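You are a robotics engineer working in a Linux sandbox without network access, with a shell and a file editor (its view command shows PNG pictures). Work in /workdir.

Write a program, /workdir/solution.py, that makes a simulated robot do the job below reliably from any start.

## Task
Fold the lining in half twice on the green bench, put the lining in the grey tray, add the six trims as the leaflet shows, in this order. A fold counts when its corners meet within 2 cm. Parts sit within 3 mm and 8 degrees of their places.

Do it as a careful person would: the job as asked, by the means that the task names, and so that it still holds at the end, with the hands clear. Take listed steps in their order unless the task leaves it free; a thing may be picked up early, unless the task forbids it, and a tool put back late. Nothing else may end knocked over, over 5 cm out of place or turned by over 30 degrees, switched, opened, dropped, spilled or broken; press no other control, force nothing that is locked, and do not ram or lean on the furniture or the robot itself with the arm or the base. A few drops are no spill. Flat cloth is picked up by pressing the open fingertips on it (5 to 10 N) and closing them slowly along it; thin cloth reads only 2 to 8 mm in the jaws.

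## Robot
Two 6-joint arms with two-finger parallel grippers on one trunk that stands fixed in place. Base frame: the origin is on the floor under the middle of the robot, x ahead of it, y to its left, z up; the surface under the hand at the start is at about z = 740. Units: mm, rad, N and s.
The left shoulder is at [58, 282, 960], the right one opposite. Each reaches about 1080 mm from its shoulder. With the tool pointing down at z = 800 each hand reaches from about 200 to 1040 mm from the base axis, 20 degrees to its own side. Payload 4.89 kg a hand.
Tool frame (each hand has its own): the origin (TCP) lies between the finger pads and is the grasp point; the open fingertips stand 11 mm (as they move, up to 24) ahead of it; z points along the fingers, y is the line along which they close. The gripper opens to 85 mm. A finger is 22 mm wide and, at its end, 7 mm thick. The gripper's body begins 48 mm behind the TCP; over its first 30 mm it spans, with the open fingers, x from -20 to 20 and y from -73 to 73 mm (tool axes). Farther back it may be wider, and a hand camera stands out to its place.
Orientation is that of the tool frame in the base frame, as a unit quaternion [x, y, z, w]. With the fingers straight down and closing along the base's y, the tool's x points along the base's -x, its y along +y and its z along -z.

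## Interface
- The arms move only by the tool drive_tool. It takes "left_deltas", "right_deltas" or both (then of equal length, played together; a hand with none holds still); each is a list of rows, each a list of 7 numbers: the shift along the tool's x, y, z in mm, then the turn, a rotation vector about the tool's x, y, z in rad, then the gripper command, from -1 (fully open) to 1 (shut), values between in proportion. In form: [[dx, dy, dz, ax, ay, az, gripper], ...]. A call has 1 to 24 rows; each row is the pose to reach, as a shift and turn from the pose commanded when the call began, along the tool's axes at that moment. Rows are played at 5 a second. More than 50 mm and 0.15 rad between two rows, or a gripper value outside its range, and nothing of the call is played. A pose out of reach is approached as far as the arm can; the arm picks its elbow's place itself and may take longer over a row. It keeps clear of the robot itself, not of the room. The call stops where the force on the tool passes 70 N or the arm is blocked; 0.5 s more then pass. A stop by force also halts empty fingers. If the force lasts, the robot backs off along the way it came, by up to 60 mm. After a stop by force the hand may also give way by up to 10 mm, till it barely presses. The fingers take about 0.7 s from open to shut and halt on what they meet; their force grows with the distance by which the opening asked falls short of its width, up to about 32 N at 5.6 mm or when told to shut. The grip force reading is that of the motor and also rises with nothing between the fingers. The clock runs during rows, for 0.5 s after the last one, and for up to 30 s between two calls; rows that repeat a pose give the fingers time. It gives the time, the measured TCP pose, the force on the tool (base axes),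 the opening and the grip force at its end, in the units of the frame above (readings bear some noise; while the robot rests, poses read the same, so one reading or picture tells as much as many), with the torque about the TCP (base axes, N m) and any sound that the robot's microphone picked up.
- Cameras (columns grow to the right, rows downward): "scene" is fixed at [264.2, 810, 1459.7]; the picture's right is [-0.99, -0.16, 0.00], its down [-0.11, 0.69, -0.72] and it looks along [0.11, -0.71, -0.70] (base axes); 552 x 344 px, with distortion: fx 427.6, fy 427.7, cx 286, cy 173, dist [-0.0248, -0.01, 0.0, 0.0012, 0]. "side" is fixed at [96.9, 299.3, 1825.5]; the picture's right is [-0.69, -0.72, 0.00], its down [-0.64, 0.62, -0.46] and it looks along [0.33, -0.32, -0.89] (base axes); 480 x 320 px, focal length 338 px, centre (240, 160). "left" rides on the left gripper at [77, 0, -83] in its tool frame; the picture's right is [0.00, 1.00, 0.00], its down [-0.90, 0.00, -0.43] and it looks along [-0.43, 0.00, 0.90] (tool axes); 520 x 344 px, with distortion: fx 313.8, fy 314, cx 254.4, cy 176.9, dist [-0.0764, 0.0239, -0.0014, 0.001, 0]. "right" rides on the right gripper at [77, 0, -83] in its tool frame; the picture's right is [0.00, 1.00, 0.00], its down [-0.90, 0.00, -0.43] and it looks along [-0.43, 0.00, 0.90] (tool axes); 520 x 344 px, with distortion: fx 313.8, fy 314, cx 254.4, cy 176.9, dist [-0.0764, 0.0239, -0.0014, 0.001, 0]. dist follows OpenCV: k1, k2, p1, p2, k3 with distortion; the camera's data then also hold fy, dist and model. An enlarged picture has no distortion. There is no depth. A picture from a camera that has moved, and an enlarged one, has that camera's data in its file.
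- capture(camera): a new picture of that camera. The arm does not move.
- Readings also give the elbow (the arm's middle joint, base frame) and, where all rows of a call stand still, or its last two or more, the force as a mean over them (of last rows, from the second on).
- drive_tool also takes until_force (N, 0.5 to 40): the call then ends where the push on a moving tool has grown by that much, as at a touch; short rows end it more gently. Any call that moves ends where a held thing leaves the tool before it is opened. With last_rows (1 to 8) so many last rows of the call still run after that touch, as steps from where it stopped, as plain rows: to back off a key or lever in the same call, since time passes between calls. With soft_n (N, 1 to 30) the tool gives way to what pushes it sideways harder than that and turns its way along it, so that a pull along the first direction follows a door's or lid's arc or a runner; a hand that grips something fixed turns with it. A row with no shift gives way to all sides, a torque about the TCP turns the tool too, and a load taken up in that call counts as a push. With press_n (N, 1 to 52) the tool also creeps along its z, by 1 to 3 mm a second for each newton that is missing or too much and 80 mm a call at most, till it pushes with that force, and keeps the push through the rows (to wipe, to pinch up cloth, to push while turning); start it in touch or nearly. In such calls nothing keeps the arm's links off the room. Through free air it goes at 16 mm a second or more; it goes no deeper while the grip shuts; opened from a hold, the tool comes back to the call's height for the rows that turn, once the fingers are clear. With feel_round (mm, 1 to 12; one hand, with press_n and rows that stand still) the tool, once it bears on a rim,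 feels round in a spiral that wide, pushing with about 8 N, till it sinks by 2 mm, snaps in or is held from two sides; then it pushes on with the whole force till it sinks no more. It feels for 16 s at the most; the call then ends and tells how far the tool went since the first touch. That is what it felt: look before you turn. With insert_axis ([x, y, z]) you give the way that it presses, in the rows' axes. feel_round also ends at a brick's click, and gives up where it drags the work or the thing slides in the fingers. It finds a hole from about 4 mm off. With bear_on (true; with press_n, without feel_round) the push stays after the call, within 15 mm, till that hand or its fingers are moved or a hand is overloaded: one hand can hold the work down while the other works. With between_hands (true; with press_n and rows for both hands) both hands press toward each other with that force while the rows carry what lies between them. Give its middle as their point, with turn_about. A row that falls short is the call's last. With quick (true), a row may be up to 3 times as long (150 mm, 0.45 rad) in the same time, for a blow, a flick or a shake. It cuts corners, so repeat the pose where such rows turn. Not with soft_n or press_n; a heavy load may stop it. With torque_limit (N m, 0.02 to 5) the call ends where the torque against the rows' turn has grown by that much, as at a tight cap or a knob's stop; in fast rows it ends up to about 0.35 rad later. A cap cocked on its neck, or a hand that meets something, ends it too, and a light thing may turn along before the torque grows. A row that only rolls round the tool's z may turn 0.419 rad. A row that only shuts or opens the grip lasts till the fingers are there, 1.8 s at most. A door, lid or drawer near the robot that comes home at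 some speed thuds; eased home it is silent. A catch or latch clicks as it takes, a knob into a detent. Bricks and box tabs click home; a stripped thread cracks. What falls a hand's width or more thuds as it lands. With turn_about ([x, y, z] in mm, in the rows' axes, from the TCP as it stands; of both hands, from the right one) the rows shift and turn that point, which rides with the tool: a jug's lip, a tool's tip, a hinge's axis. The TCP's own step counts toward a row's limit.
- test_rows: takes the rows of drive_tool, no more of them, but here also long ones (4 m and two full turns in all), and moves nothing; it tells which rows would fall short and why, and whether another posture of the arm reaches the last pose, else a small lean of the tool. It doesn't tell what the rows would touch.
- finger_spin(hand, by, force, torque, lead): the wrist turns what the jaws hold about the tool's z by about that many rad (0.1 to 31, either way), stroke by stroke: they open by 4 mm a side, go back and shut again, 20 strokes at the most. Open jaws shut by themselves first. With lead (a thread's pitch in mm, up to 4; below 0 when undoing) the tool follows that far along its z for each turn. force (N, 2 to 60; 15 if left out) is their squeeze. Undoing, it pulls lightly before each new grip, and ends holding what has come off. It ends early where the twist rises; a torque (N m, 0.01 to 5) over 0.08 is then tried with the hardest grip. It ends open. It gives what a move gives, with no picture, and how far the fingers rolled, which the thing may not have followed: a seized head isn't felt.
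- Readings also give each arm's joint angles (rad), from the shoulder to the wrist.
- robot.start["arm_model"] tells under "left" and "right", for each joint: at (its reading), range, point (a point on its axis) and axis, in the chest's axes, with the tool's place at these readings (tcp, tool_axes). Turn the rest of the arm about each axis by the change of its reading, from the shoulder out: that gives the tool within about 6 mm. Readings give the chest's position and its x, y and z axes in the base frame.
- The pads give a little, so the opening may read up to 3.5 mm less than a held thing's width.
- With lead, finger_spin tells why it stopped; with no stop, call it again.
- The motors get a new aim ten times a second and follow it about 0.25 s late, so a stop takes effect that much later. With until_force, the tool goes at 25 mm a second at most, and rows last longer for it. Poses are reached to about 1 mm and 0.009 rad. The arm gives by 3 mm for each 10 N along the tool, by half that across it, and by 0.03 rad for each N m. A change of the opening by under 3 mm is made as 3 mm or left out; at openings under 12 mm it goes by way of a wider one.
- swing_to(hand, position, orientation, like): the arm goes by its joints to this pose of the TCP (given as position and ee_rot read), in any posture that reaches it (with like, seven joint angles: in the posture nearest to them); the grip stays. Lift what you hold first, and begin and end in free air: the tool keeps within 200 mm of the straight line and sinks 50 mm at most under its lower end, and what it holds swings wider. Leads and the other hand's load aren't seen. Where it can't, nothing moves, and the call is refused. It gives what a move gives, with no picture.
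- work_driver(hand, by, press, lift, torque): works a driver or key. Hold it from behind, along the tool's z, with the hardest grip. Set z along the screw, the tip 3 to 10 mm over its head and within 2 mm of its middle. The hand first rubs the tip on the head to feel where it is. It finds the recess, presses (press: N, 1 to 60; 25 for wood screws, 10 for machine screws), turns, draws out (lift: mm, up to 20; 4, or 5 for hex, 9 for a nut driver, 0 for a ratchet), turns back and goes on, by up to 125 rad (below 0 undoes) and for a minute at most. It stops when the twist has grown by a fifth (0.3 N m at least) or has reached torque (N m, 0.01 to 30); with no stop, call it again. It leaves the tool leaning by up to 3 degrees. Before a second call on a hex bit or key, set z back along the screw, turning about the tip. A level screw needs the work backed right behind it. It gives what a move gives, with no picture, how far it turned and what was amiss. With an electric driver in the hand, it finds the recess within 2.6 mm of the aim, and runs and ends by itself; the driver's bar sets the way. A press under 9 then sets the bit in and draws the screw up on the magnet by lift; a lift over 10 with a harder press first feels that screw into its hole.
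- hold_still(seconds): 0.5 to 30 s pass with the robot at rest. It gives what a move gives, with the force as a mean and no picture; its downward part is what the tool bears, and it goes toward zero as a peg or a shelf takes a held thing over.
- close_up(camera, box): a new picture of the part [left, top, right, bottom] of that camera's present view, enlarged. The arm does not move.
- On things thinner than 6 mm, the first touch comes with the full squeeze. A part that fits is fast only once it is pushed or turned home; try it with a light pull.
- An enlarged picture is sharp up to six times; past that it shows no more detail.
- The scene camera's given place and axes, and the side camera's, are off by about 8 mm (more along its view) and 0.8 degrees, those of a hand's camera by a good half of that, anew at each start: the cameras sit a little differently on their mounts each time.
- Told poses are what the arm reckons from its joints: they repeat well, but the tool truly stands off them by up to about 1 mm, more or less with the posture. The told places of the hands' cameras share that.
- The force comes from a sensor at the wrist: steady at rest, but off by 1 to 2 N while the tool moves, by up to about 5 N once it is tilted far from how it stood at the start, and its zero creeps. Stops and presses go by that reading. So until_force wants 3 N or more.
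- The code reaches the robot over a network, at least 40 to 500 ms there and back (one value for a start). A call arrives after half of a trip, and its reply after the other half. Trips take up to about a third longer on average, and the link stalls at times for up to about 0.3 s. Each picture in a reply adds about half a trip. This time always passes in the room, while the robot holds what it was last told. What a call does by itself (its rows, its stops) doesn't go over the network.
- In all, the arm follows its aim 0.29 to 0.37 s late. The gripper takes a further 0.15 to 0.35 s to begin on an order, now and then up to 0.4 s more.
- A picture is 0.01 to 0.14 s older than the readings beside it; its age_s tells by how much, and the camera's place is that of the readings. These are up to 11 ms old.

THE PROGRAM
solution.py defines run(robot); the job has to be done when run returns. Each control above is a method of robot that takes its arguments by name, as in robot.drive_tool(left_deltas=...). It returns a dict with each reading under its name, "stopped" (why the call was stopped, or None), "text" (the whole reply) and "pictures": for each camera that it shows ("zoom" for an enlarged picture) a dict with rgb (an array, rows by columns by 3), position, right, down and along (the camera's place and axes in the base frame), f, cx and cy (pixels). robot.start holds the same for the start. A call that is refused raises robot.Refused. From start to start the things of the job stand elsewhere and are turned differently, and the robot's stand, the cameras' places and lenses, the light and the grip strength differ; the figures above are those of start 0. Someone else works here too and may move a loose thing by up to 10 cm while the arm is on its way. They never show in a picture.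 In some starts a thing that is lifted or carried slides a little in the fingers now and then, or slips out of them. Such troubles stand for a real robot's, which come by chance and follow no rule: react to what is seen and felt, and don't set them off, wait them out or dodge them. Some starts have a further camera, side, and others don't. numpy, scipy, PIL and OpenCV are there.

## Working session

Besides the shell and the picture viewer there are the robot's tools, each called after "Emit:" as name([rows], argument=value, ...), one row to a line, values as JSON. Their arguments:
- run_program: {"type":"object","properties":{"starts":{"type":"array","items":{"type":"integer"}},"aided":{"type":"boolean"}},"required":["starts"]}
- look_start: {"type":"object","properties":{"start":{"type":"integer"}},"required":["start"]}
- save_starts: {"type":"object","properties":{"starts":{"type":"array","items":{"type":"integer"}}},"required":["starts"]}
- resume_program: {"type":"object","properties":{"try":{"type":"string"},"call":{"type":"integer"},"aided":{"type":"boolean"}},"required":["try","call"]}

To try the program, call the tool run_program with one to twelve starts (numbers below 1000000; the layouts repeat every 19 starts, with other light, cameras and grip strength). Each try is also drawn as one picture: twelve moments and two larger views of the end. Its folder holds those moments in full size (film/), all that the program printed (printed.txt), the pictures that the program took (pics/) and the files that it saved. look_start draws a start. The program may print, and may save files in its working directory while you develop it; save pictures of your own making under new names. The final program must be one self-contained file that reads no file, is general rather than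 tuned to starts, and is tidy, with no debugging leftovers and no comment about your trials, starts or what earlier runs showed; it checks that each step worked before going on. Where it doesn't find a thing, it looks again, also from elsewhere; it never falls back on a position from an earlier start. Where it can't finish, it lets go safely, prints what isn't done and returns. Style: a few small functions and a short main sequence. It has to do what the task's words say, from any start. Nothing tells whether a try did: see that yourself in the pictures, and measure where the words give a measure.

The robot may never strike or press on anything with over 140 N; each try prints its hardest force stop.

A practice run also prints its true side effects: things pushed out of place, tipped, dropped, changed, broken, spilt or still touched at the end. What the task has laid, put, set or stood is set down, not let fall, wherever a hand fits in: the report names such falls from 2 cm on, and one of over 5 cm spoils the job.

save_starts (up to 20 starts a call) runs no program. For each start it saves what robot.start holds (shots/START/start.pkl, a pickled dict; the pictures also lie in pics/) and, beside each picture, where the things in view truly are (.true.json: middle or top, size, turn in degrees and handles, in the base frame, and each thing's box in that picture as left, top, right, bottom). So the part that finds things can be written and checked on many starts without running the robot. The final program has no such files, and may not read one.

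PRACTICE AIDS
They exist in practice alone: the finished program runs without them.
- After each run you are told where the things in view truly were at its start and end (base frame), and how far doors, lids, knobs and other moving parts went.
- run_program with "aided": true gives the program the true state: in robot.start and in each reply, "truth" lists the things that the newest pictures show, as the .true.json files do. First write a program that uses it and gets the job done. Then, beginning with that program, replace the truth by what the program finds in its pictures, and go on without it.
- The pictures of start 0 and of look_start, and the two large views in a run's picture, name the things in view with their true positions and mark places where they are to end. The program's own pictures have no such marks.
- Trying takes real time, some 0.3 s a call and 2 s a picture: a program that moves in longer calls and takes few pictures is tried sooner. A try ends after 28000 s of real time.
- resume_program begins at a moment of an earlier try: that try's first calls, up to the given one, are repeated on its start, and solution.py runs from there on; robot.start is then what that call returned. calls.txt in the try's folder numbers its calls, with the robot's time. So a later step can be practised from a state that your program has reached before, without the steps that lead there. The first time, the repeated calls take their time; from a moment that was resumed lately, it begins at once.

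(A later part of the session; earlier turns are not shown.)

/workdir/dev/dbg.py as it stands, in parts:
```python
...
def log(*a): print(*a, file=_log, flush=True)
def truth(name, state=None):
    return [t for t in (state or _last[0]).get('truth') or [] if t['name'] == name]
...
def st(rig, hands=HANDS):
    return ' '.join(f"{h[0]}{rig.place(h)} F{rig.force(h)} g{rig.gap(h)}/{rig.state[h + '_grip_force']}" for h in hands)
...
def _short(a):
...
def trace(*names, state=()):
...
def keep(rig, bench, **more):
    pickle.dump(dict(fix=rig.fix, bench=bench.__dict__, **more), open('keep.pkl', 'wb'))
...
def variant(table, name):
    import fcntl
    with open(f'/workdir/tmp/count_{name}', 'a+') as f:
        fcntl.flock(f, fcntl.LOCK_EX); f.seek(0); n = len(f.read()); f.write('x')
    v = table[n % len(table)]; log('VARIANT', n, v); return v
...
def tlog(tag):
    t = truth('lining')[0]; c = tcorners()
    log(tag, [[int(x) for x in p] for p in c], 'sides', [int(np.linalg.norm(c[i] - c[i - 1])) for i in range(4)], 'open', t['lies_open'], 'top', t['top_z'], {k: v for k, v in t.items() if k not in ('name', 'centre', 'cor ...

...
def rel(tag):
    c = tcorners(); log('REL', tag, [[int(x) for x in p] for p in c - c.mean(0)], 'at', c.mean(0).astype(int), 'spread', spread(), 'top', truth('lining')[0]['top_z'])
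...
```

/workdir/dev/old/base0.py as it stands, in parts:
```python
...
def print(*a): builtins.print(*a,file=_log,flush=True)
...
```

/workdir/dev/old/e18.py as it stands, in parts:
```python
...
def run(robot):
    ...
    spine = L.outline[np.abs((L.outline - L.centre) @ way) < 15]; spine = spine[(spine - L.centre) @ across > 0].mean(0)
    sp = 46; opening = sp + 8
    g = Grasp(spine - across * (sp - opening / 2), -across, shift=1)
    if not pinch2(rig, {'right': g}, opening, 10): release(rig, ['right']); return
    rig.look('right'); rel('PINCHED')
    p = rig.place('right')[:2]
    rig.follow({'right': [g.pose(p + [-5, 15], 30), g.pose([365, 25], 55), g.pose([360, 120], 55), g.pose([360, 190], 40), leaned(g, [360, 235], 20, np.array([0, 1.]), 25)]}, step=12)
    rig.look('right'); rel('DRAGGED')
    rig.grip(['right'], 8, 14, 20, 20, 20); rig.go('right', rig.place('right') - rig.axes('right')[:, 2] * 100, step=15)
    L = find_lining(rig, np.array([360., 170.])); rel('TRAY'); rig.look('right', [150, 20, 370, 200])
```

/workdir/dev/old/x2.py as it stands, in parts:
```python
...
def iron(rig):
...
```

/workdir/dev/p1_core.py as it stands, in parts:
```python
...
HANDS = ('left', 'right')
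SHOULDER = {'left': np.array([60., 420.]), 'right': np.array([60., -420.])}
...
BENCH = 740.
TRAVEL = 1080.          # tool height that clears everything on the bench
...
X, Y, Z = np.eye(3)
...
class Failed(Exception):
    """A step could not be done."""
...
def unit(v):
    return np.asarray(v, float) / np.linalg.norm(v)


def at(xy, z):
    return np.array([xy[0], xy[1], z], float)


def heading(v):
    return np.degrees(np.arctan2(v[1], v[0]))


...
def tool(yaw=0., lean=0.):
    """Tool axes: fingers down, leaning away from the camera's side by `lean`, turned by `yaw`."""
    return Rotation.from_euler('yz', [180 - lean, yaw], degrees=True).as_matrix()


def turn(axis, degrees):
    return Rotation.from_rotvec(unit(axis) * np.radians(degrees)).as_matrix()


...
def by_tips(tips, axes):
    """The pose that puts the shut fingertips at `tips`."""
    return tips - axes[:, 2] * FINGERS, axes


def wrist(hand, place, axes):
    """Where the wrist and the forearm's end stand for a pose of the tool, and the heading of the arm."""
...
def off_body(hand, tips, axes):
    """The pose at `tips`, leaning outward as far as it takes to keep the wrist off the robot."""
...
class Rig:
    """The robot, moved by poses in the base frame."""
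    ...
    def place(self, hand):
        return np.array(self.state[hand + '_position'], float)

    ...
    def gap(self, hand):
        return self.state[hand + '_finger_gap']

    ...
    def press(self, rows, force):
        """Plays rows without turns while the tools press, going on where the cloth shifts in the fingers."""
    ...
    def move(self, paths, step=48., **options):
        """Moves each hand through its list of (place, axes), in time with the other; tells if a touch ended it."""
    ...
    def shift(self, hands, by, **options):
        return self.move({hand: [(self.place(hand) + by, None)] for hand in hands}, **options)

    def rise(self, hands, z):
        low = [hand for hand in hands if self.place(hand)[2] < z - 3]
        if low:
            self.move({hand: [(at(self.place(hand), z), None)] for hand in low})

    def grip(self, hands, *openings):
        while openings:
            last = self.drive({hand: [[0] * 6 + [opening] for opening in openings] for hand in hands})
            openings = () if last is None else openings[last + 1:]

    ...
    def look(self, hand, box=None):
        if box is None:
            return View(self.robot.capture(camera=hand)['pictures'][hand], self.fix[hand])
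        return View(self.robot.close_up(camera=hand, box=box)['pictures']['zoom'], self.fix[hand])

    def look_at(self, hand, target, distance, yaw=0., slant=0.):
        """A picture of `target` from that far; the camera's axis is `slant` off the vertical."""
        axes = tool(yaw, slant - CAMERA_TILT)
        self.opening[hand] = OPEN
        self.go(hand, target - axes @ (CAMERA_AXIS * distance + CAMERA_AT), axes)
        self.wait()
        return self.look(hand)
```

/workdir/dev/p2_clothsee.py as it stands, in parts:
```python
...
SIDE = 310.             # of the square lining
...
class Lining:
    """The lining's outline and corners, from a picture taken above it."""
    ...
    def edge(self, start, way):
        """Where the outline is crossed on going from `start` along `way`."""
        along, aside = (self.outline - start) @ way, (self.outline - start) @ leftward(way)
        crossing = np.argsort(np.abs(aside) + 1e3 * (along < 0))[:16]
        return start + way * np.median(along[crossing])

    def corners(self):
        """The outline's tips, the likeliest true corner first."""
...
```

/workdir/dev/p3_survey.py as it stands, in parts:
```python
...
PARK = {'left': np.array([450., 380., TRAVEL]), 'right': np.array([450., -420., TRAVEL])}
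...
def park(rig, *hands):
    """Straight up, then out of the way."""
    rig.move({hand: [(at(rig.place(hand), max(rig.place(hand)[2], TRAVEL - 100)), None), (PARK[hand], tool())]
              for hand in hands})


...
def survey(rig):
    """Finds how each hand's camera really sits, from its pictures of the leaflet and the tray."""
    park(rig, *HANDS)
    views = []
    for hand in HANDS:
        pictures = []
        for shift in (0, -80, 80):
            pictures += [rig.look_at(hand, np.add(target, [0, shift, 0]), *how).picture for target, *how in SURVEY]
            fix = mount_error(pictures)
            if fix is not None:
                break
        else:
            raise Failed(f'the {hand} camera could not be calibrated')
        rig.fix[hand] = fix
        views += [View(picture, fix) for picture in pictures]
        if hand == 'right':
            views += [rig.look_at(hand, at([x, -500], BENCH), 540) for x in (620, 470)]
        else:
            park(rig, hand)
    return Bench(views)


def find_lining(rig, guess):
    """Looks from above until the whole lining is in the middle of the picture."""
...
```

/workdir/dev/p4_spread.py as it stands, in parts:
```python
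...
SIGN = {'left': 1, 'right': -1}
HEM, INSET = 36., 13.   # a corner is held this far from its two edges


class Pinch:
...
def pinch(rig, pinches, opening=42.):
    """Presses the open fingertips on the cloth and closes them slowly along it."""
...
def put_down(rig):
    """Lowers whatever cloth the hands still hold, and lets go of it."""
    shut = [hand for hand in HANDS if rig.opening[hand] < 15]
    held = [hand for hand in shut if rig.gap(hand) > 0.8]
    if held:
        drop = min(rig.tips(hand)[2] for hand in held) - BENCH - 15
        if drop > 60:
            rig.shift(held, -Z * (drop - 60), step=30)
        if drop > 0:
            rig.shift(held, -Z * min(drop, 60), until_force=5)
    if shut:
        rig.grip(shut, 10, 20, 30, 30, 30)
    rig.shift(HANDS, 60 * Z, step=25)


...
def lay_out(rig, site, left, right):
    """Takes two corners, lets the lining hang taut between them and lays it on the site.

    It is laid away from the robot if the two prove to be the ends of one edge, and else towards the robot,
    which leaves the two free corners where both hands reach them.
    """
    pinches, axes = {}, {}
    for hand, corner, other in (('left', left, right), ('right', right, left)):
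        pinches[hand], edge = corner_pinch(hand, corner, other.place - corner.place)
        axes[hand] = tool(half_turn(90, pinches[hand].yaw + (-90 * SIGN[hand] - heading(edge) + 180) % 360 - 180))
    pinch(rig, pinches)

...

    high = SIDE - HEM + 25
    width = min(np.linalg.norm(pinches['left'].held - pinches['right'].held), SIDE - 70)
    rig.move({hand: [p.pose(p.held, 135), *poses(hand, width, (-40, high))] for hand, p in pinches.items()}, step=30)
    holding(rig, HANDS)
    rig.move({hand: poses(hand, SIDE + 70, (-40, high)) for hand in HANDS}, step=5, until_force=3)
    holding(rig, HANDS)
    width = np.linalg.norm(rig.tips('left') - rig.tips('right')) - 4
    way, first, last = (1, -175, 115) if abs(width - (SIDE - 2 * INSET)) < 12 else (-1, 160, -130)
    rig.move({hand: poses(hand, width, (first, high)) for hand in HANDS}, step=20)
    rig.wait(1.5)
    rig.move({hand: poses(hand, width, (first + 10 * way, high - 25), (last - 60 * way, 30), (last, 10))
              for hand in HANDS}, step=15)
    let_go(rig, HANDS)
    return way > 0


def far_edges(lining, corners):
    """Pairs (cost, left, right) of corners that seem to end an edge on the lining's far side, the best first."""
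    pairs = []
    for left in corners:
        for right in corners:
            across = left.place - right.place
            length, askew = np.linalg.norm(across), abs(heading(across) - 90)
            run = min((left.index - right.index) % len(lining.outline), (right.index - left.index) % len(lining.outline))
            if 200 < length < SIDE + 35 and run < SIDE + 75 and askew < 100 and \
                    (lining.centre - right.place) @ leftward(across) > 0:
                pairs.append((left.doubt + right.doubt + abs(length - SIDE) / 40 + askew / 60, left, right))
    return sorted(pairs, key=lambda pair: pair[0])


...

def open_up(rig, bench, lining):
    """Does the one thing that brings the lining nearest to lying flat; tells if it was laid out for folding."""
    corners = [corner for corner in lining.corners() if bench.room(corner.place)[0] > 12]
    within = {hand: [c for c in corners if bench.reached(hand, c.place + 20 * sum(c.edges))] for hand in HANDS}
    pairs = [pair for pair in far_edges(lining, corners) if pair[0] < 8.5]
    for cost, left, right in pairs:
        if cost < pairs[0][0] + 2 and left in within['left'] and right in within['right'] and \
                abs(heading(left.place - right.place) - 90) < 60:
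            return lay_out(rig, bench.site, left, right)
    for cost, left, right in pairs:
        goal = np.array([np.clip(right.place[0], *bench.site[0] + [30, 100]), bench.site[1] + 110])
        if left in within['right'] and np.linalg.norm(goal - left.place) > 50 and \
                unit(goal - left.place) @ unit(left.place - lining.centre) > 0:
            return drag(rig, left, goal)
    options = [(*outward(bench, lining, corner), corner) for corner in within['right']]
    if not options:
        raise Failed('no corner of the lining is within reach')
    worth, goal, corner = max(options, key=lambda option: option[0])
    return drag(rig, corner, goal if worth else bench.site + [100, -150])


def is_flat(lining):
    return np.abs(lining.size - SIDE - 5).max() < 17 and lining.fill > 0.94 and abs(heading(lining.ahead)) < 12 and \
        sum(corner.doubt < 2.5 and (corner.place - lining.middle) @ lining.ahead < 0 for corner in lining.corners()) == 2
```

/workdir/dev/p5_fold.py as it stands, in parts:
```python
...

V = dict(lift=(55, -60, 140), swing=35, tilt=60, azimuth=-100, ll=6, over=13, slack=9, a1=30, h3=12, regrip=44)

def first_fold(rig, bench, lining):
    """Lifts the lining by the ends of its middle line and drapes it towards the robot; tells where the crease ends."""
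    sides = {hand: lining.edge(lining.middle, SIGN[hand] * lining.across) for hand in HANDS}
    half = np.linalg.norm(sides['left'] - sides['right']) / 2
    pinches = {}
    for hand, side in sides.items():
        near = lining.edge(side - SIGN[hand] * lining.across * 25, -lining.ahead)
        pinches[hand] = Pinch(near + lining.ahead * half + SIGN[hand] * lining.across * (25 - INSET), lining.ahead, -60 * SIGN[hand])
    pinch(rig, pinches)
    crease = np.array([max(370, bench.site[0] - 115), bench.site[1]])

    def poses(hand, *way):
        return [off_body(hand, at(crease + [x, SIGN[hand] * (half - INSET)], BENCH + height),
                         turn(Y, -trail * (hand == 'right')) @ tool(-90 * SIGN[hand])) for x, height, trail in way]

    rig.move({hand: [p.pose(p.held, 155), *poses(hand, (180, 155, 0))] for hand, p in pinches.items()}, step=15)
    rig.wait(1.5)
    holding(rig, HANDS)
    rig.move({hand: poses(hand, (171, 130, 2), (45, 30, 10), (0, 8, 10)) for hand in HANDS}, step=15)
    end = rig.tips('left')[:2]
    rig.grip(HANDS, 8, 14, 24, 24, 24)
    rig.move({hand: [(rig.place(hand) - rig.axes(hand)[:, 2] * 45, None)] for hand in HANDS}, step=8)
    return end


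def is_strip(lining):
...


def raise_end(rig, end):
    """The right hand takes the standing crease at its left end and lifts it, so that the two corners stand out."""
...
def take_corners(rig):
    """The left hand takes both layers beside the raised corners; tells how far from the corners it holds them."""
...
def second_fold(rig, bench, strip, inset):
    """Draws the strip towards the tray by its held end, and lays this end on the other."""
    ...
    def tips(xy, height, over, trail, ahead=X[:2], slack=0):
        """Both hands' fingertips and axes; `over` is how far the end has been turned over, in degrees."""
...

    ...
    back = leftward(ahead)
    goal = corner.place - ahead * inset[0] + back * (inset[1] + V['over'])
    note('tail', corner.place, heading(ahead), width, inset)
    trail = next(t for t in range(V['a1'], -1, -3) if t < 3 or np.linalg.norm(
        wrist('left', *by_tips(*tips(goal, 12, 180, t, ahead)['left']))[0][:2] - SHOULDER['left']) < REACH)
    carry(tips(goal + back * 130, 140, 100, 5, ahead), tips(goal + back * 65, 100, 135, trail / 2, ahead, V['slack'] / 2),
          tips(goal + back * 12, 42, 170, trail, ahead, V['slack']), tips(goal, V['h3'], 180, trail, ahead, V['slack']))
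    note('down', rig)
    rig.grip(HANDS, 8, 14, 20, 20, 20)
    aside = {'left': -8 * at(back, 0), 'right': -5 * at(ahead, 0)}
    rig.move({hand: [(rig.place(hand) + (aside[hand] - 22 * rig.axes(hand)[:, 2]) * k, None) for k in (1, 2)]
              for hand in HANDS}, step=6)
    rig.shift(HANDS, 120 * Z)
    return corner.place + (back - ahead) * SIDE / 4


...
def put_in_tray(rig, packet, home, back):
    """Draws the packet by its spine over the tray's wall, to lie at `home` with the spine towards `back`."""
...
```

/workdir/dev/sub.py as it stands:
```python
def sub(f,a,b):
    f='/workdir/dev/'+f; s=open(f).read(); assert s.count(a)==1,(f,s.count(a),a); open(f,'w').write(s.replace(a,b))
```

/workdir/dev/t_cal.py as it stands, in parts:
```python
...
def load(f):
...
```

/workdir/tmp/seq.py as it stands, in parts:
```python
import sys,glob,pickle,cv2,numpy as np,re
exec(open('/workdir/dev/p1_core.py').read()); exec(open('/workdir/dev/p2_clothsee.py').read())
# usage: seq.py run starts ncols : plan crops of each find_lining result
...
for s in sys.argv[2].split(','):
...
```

```bash
cd /workdir
cat > tmp/ed.py <<'E'
from sub import sub
f='dev/p1_core.py'
sub(f,'''        low = [hand for hand in hands if self.place(hand)[2] < z - 3]
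        if low:
            self.move({hand: [(at(self.place(hand), z), None)] for hand in low})
''','''        """Up to that height; an outstretched arm is drawn in on the way."""
        paths = {}
        for hand in hands:
            out = wrist(hand, self.place(hand), self.axes(hand))[0][:2] - SHOULDER[hand]
            if self.place(hand)[2] < z - 3:
                paths[hand] = [(at(self.place(hand)[:2] - unit(out) * max(np.linalg.norm(out) - 830, 0), z), None)]
        if paths:
            self.move(paths)
''')
f='dev/p3_survey.py'
sub(f,'''    rig.move({hand: [(at(rig.place(hand), max(rig.place(hand)[2], TRAVEL - 100)), None), (PARK[hand], tool())]
              for hand in hands})
''','''    rig.rise(hands, TRAVEL - 100)
    rig.move({hand: [(PARK[hand], tool())] for hand in hands})
''')
f='dev/p4_spread.py'
sub(f,'''HEM, INSET = 36., 13.   # a corner is held this far from its two edges
''','''HEM, INSET = 36., 13.   # a corner is held this far from its two edges
TWO_LAYERS = 2.2        # the jaws read more than this where a pinch has caught a fold
''')
sub(f,'''    rig.shift(HANDS, 60 * Z, step=25)
''','''    for hand in HANDS:
        rig.rise([hand], min(rig.place(hand)[2] + 60, TRAVEL))
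''')
sub(f,'''    pinch(rig, pinches)

    def poses(hand, width, *way):''','''    pinch(rig, pinches)
    clean = max(rig.gap(hand) for hand in HANDS) < TWO_LAYERS

    def poses(hand, width, *way):''')
sub(f,'''(1, -175, 115) if abs(width - (SIDE - 2 * INSET)) < 12 else''','''(1, -175, 115) if clean and abs(width - (SIDE - 2 * INSET)) < 12 else''')
sub(f,'''    It is laid away from the robot if the two prove to be the ends of one edge, and else towards the robot,''','''    It is laid away from the robot if the two prove to be the plain ends of one edge, and else towards the robot,''')
sub(f,'''def far_edges(''','''def iron(rig, lining, way):
    """Presses flat the ridge that a pinch has left along the far (1) or the near (-1) hem."""
    axes = turn(Y, 8 - 8 * way) @ tool(heading(lining.ahead))
    for stations in ({'left': 114, 'right': -114}, {'right': 0}):
        rig.opening.update(dict.fromkeys(stations, 55.))
        ridge = {hand: lining.edge(lining.middle + lining.across * aside, way * lining.ahead) - way * lining.ahead * 15
                 for hand, aside in stations.items()}
        rig.move({hand: [off_body(hand, at(xy, BENCH + height), axes) for height in (110, 30)] for hand, xy in ridge.items()})
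        rig.move({hand: [off_body(hand, at(xy, BENCH + 4), axes)] for hand, xy in ridge.items()}, step=7)
        rig.press({hand: [[0] * 6 + [55]] * 5 for hand in stations}, 5)
        rig.shift(stations, 110 * Z)
        if 'left' in stations:
            park(rig, 'left')


def far_edges(''')
sub(f,"if 200 < length < SIDE + 35","if 235 < length < SIDE + 35")
sub(f,'''def open_up(rig, bench, lining):''','''def open_up(rig, bench, lining, both_hands):''')
sub(f,'''        if cost < pairs[0][0] + 2 and left in''','''        if both_hands and cost < pairs[0][0] + 2 and left in''')
sub(f,'''    return np.abs(lining.size - SIDE - 5).max() < 17 and lining.fill > 0.94 and abs(heading(lining.ahead)) < 12 and \\
        sum(corner.doubt < 2.5 and (corner.place - lining.middle) @ lining.ahead < 0 for corner in lining.corners()) == 2
''','''    return np.abs(lining.size - SIDE - 7).max() < 10 and lining.fill > 0.945 and abs(heading(lining.ahead)) < 12 and \\
        sum(corner.doubt < 3 for corner in lining.corners()) == 4


def spread_out(rig, bench):
    """Works on the lining until it lies flat on the site."""
    lining, turned_over, both_hands = find_lining(rig, np.array([400., -500.])), False, True
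    for _ in range(10):
        try:
            laid = open_up(rig, bench, lining, both_hands)
            lining, both_hands = find_lining(rig, lining.centre if laid is None else bench.site), True
            turned_over |= laid is False
            if laid and lining.fill > 0.92:
                for way in (1, -1)[:1 + turned_over]:
                    iron(rig, lining, way)
                lining = find_lining(rig, bench.site)
                if is_flat(lining):
                    return lining
        except Failed:
            put_down(rig)
            lining, both_hands = find_lining(rig, lining.centre), not both_hands
    raise Failed('the lining could not be spread flat')
''')
f='dev/p5_fold.py'
sub(f,'''    rig.grip(HANDS, 8, 14, 20, 20, 20)
    aside = {'left': -8 * at(back, 0), 'right': -5 * at(ahead, 0)}
    rig.move({hand: [(rig.place(hand) + (aside[hand] - 22 * rig.axes(hand)[:, 2]) * k, None) for k in (1, 2)]
              for hand in HANDS}, step=6)
    rig.shift(HANDS, 120 * Z)
''','''    rig.grip(['right'], 8, 14, 20, 20, 20)
    out = -unit(rig.axes('right')[:, 2] + 0.2 * at(ahead, 0))
    rig.shift(['right'], 45 * out, step=6)
    rig.shift(['right'], 130 * Z)
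    rig.grip(['left'], 8, 14, 20, 20, 20)
    rig.move({'left': [by_tips(*tips(goal - back * way, height, 180, 0, ahead)['left']) for way, height in V['sweep']]}, step=5)
    rig.shift(['left'], 40 * Z, step=10)
    rig.move({'left': [(rig.place('left') + [20, 30, 80], None), (rig.place('left') + [40, 300, 200], tool())]})
''')
sub(f,"h3=12, regrip=44)","h3=12, regrip=44, sweep=((20, 10), (55, 7)))")
E
PYTHONPATH=dev python3 tmp/ed.py
cat > dev/e41.py <<'E'
TABLE = [{}, dict(ll=0, a1=40), dict(over=8, sweep=((22, 12), (60, 10)))]
trace('find_lining', 'drag', 'lay_out', 'first_fold', 'raise_end', 'take_corners', 'second_fold', 'put_in_tray', 'survey', 'put_down', 'iron', state=('pinch',))
def run(robot):
    V.update(variant(TABLE, 'e41'))
    rig = Rig(robot); bench = survey(rig); keep(rig, bench); log('site', bench.site, 'wall', bench.wall)
    tray = [t for t in truth('grey tray') if 'top' in t] or [t for t in truth('grey tray', robot.start) if 'top' in t]
    try:
        lining = spread_out(rig, bench); tlog('RESULT spread')
        end = first_fold(rig, bench, lining)
        strip = find_lining(rig, end + [60, -140]); tlog('RESULT strip ' + str(is_strip(strip)))
        if not is_strip(strip): return
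        raise_end(rig, end)
        middle = second_fold(rig, bench, strip, take_corners(rig))
        packet = find_lining(rig, middle); rig.look('right', [180, 90, 340, 200]); park(rig, 'right'); rel('RESULT packet ' + _short(packet).split('[\'')[0])
        home = np.array(tray[0]['top'][:2])
        put_in_tray(rig, packet, home, Y[:2])
        packet = Lining(rig.look_at('left', at(home + [50, 0], BENCH), 350), 750); rel('RESULT tray ' + _short(packet).split('[\'')[0])
    except Failed as e:
        log('RESULT FAILED', e, st(rig)); rig.look('left'); rig.look('right')
E
dev/mk e41; python3 -c "
import json;print([ (t['name'],{k:v for k,v in t.items() if k not in ('name','box')}) for t in json.load(open('shots/0/pics/000_scene.true.json'))] if 0 else open([__import__('glob').glob('shots/0/**/*scene*.true.json',recursive=True)][0][0]).read().replace('\n','').replace('  ','')[:2500])"
```

```text
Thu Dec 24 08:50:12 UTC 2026
{"time_s": 0.0, "things": [{"name": "lining", "centre": [407.0, -355.0, 753.0], "corners": [[323.0, -423.0, 741.0], [522.0, -417.0, 741.0], [513.0, -279.0, 741.0], [361.0, -203.0, 741.0]], "top_z": 790.0, "own_corners": [[380.0, -401.0, 741.0], [317.0, -346.0, 741.0], [361.0, -203.0, 741.0], [522.0, -417.0, 741.0]], "lies_open": 0.38, "box": [262, 53, 333, 107]}, {"name": "green bench", "top": [620.0, 125.0, 740.0], "size": [1690.0, 800.0], "yaw": 90.0}, {"name": "grey tray", "top": [360.0, 170.0, 746.0], "size": [236.0, 196.0], "yaw": -90.0}, {"name": "small webbing roll", "centre": [540.0, 433.0, 761.0], "size": [56.0, 56.0, 25.0], "yaw": -9.0, "tilt": 0, "foot_top_z": [749.0, 774.0], "box": [157, 271, 190, 305]}, {"name": "small thread cone", "centre": [466.0, 446.0, 788.0], "size": [47.0, 47.0, 78.0], "yaw": -84.0, "tilt": 0, "foot_top_z": [749.0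, 827.0], "box": [196, 274, 224, 314]}, {"name": "zip tape roll", "centre": [418.0, 368.0, 764.0], "size": [50.0, 50.0, 30.0], "yaw": -84.0, "tilt": 0, "foot_top_z": [749.0, 779.0], "box": [232, 251, 260, 282]}, {"name": "wound bobbin", "centre": [406.0, 421.0, 755.0], "size": [26.0, 24.0, 12.0], "yaw": 35.0, "tilt": 0, "foot_top_z": [749.0, 760.0], "box": [239, 286, 254, 302]}, {"name": "wound bobbin", "centre": [357.0, 361.0, 755.0], "size": [26.0, 24.0, 12.0], "yaw": -50.0, "tilt": 0, "foot_top_z": [749.0, 760.0], "box": [272, 262, 284, 278]}, {"name": "strap buckle", "centre": [247.0, 392.0, 755.0], "size": [64.0, 33.0, 12.0], "yaw": 75.0, "tilt": 0, "foot_top_z": [749.0, 761.0], "box": [320, 274, 348, 312]}, {"name": "tray leaflet", "centre": [690.0, -10.0, 873.0], "size": [420.0, 193.0, 265.0], "yaw": -90.0, "tilt": 0, "foot_top_z": [740.0, 1005.0], "box": [90, 42, 234, 199]}, {"name": "grey tray", "centre": [420.0, 170.0, 774.0], "size": [250.0, 330.0, 68.0], "yaw": -90.0, "tilt": 0, "foot_top_z": [740.0, 808.0], "box": [176, 149, 343, 253]}, {"name": "trims board", "centre": [400.0, 401.0, 747.0], "size": [140.0, 320.0, 15.0], "yaw": -84.0, "tilt": 0, "foot_top_z": [740.0, 755.0], "box": [159, 252, 338, 329]}, {"name": "roll of pouch cloth", "centre": [854.0, -400.0, 782.0], "size": [96.0, 608.0, 84.0], "yaw": -180.0, "tilt": 0, "foot_top_z": [740.0, 824.0]}]}Traceback (most recent call last):
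  File "/workdir/tmp/ed.py", line 3, in <module>
    sub(f,'''        low = [hand for hand in hands if self.place(hand)[2] < z - 3]
    ~~~^^^^^^^^^^^^^^^^^^^^^^^^^^^^^^^^^^^^^^^^^^^^^^^^^^^^^^^^^^^^^^^^^^^^^^^^^^^
            if low:
            ^^^^^^^
    ...<8 lines>...
                self.move(paths)
                ^^^^^^^^^^^^^^^^
    ''')
    ^^^^
  File "/workdir/dev/sub.py", line 2, in sub
    f='/workdir/dev/'+f; s=open(f).read(); assert s.count(a)==1,(f,s.count(a),a); open(f,'w').write(s.replace(a,b))
                           ~~~~^^^
FileNotFoundError: [Errno 2] No such file or directory: '/workdir/dev/dev/p1_core.py'
```

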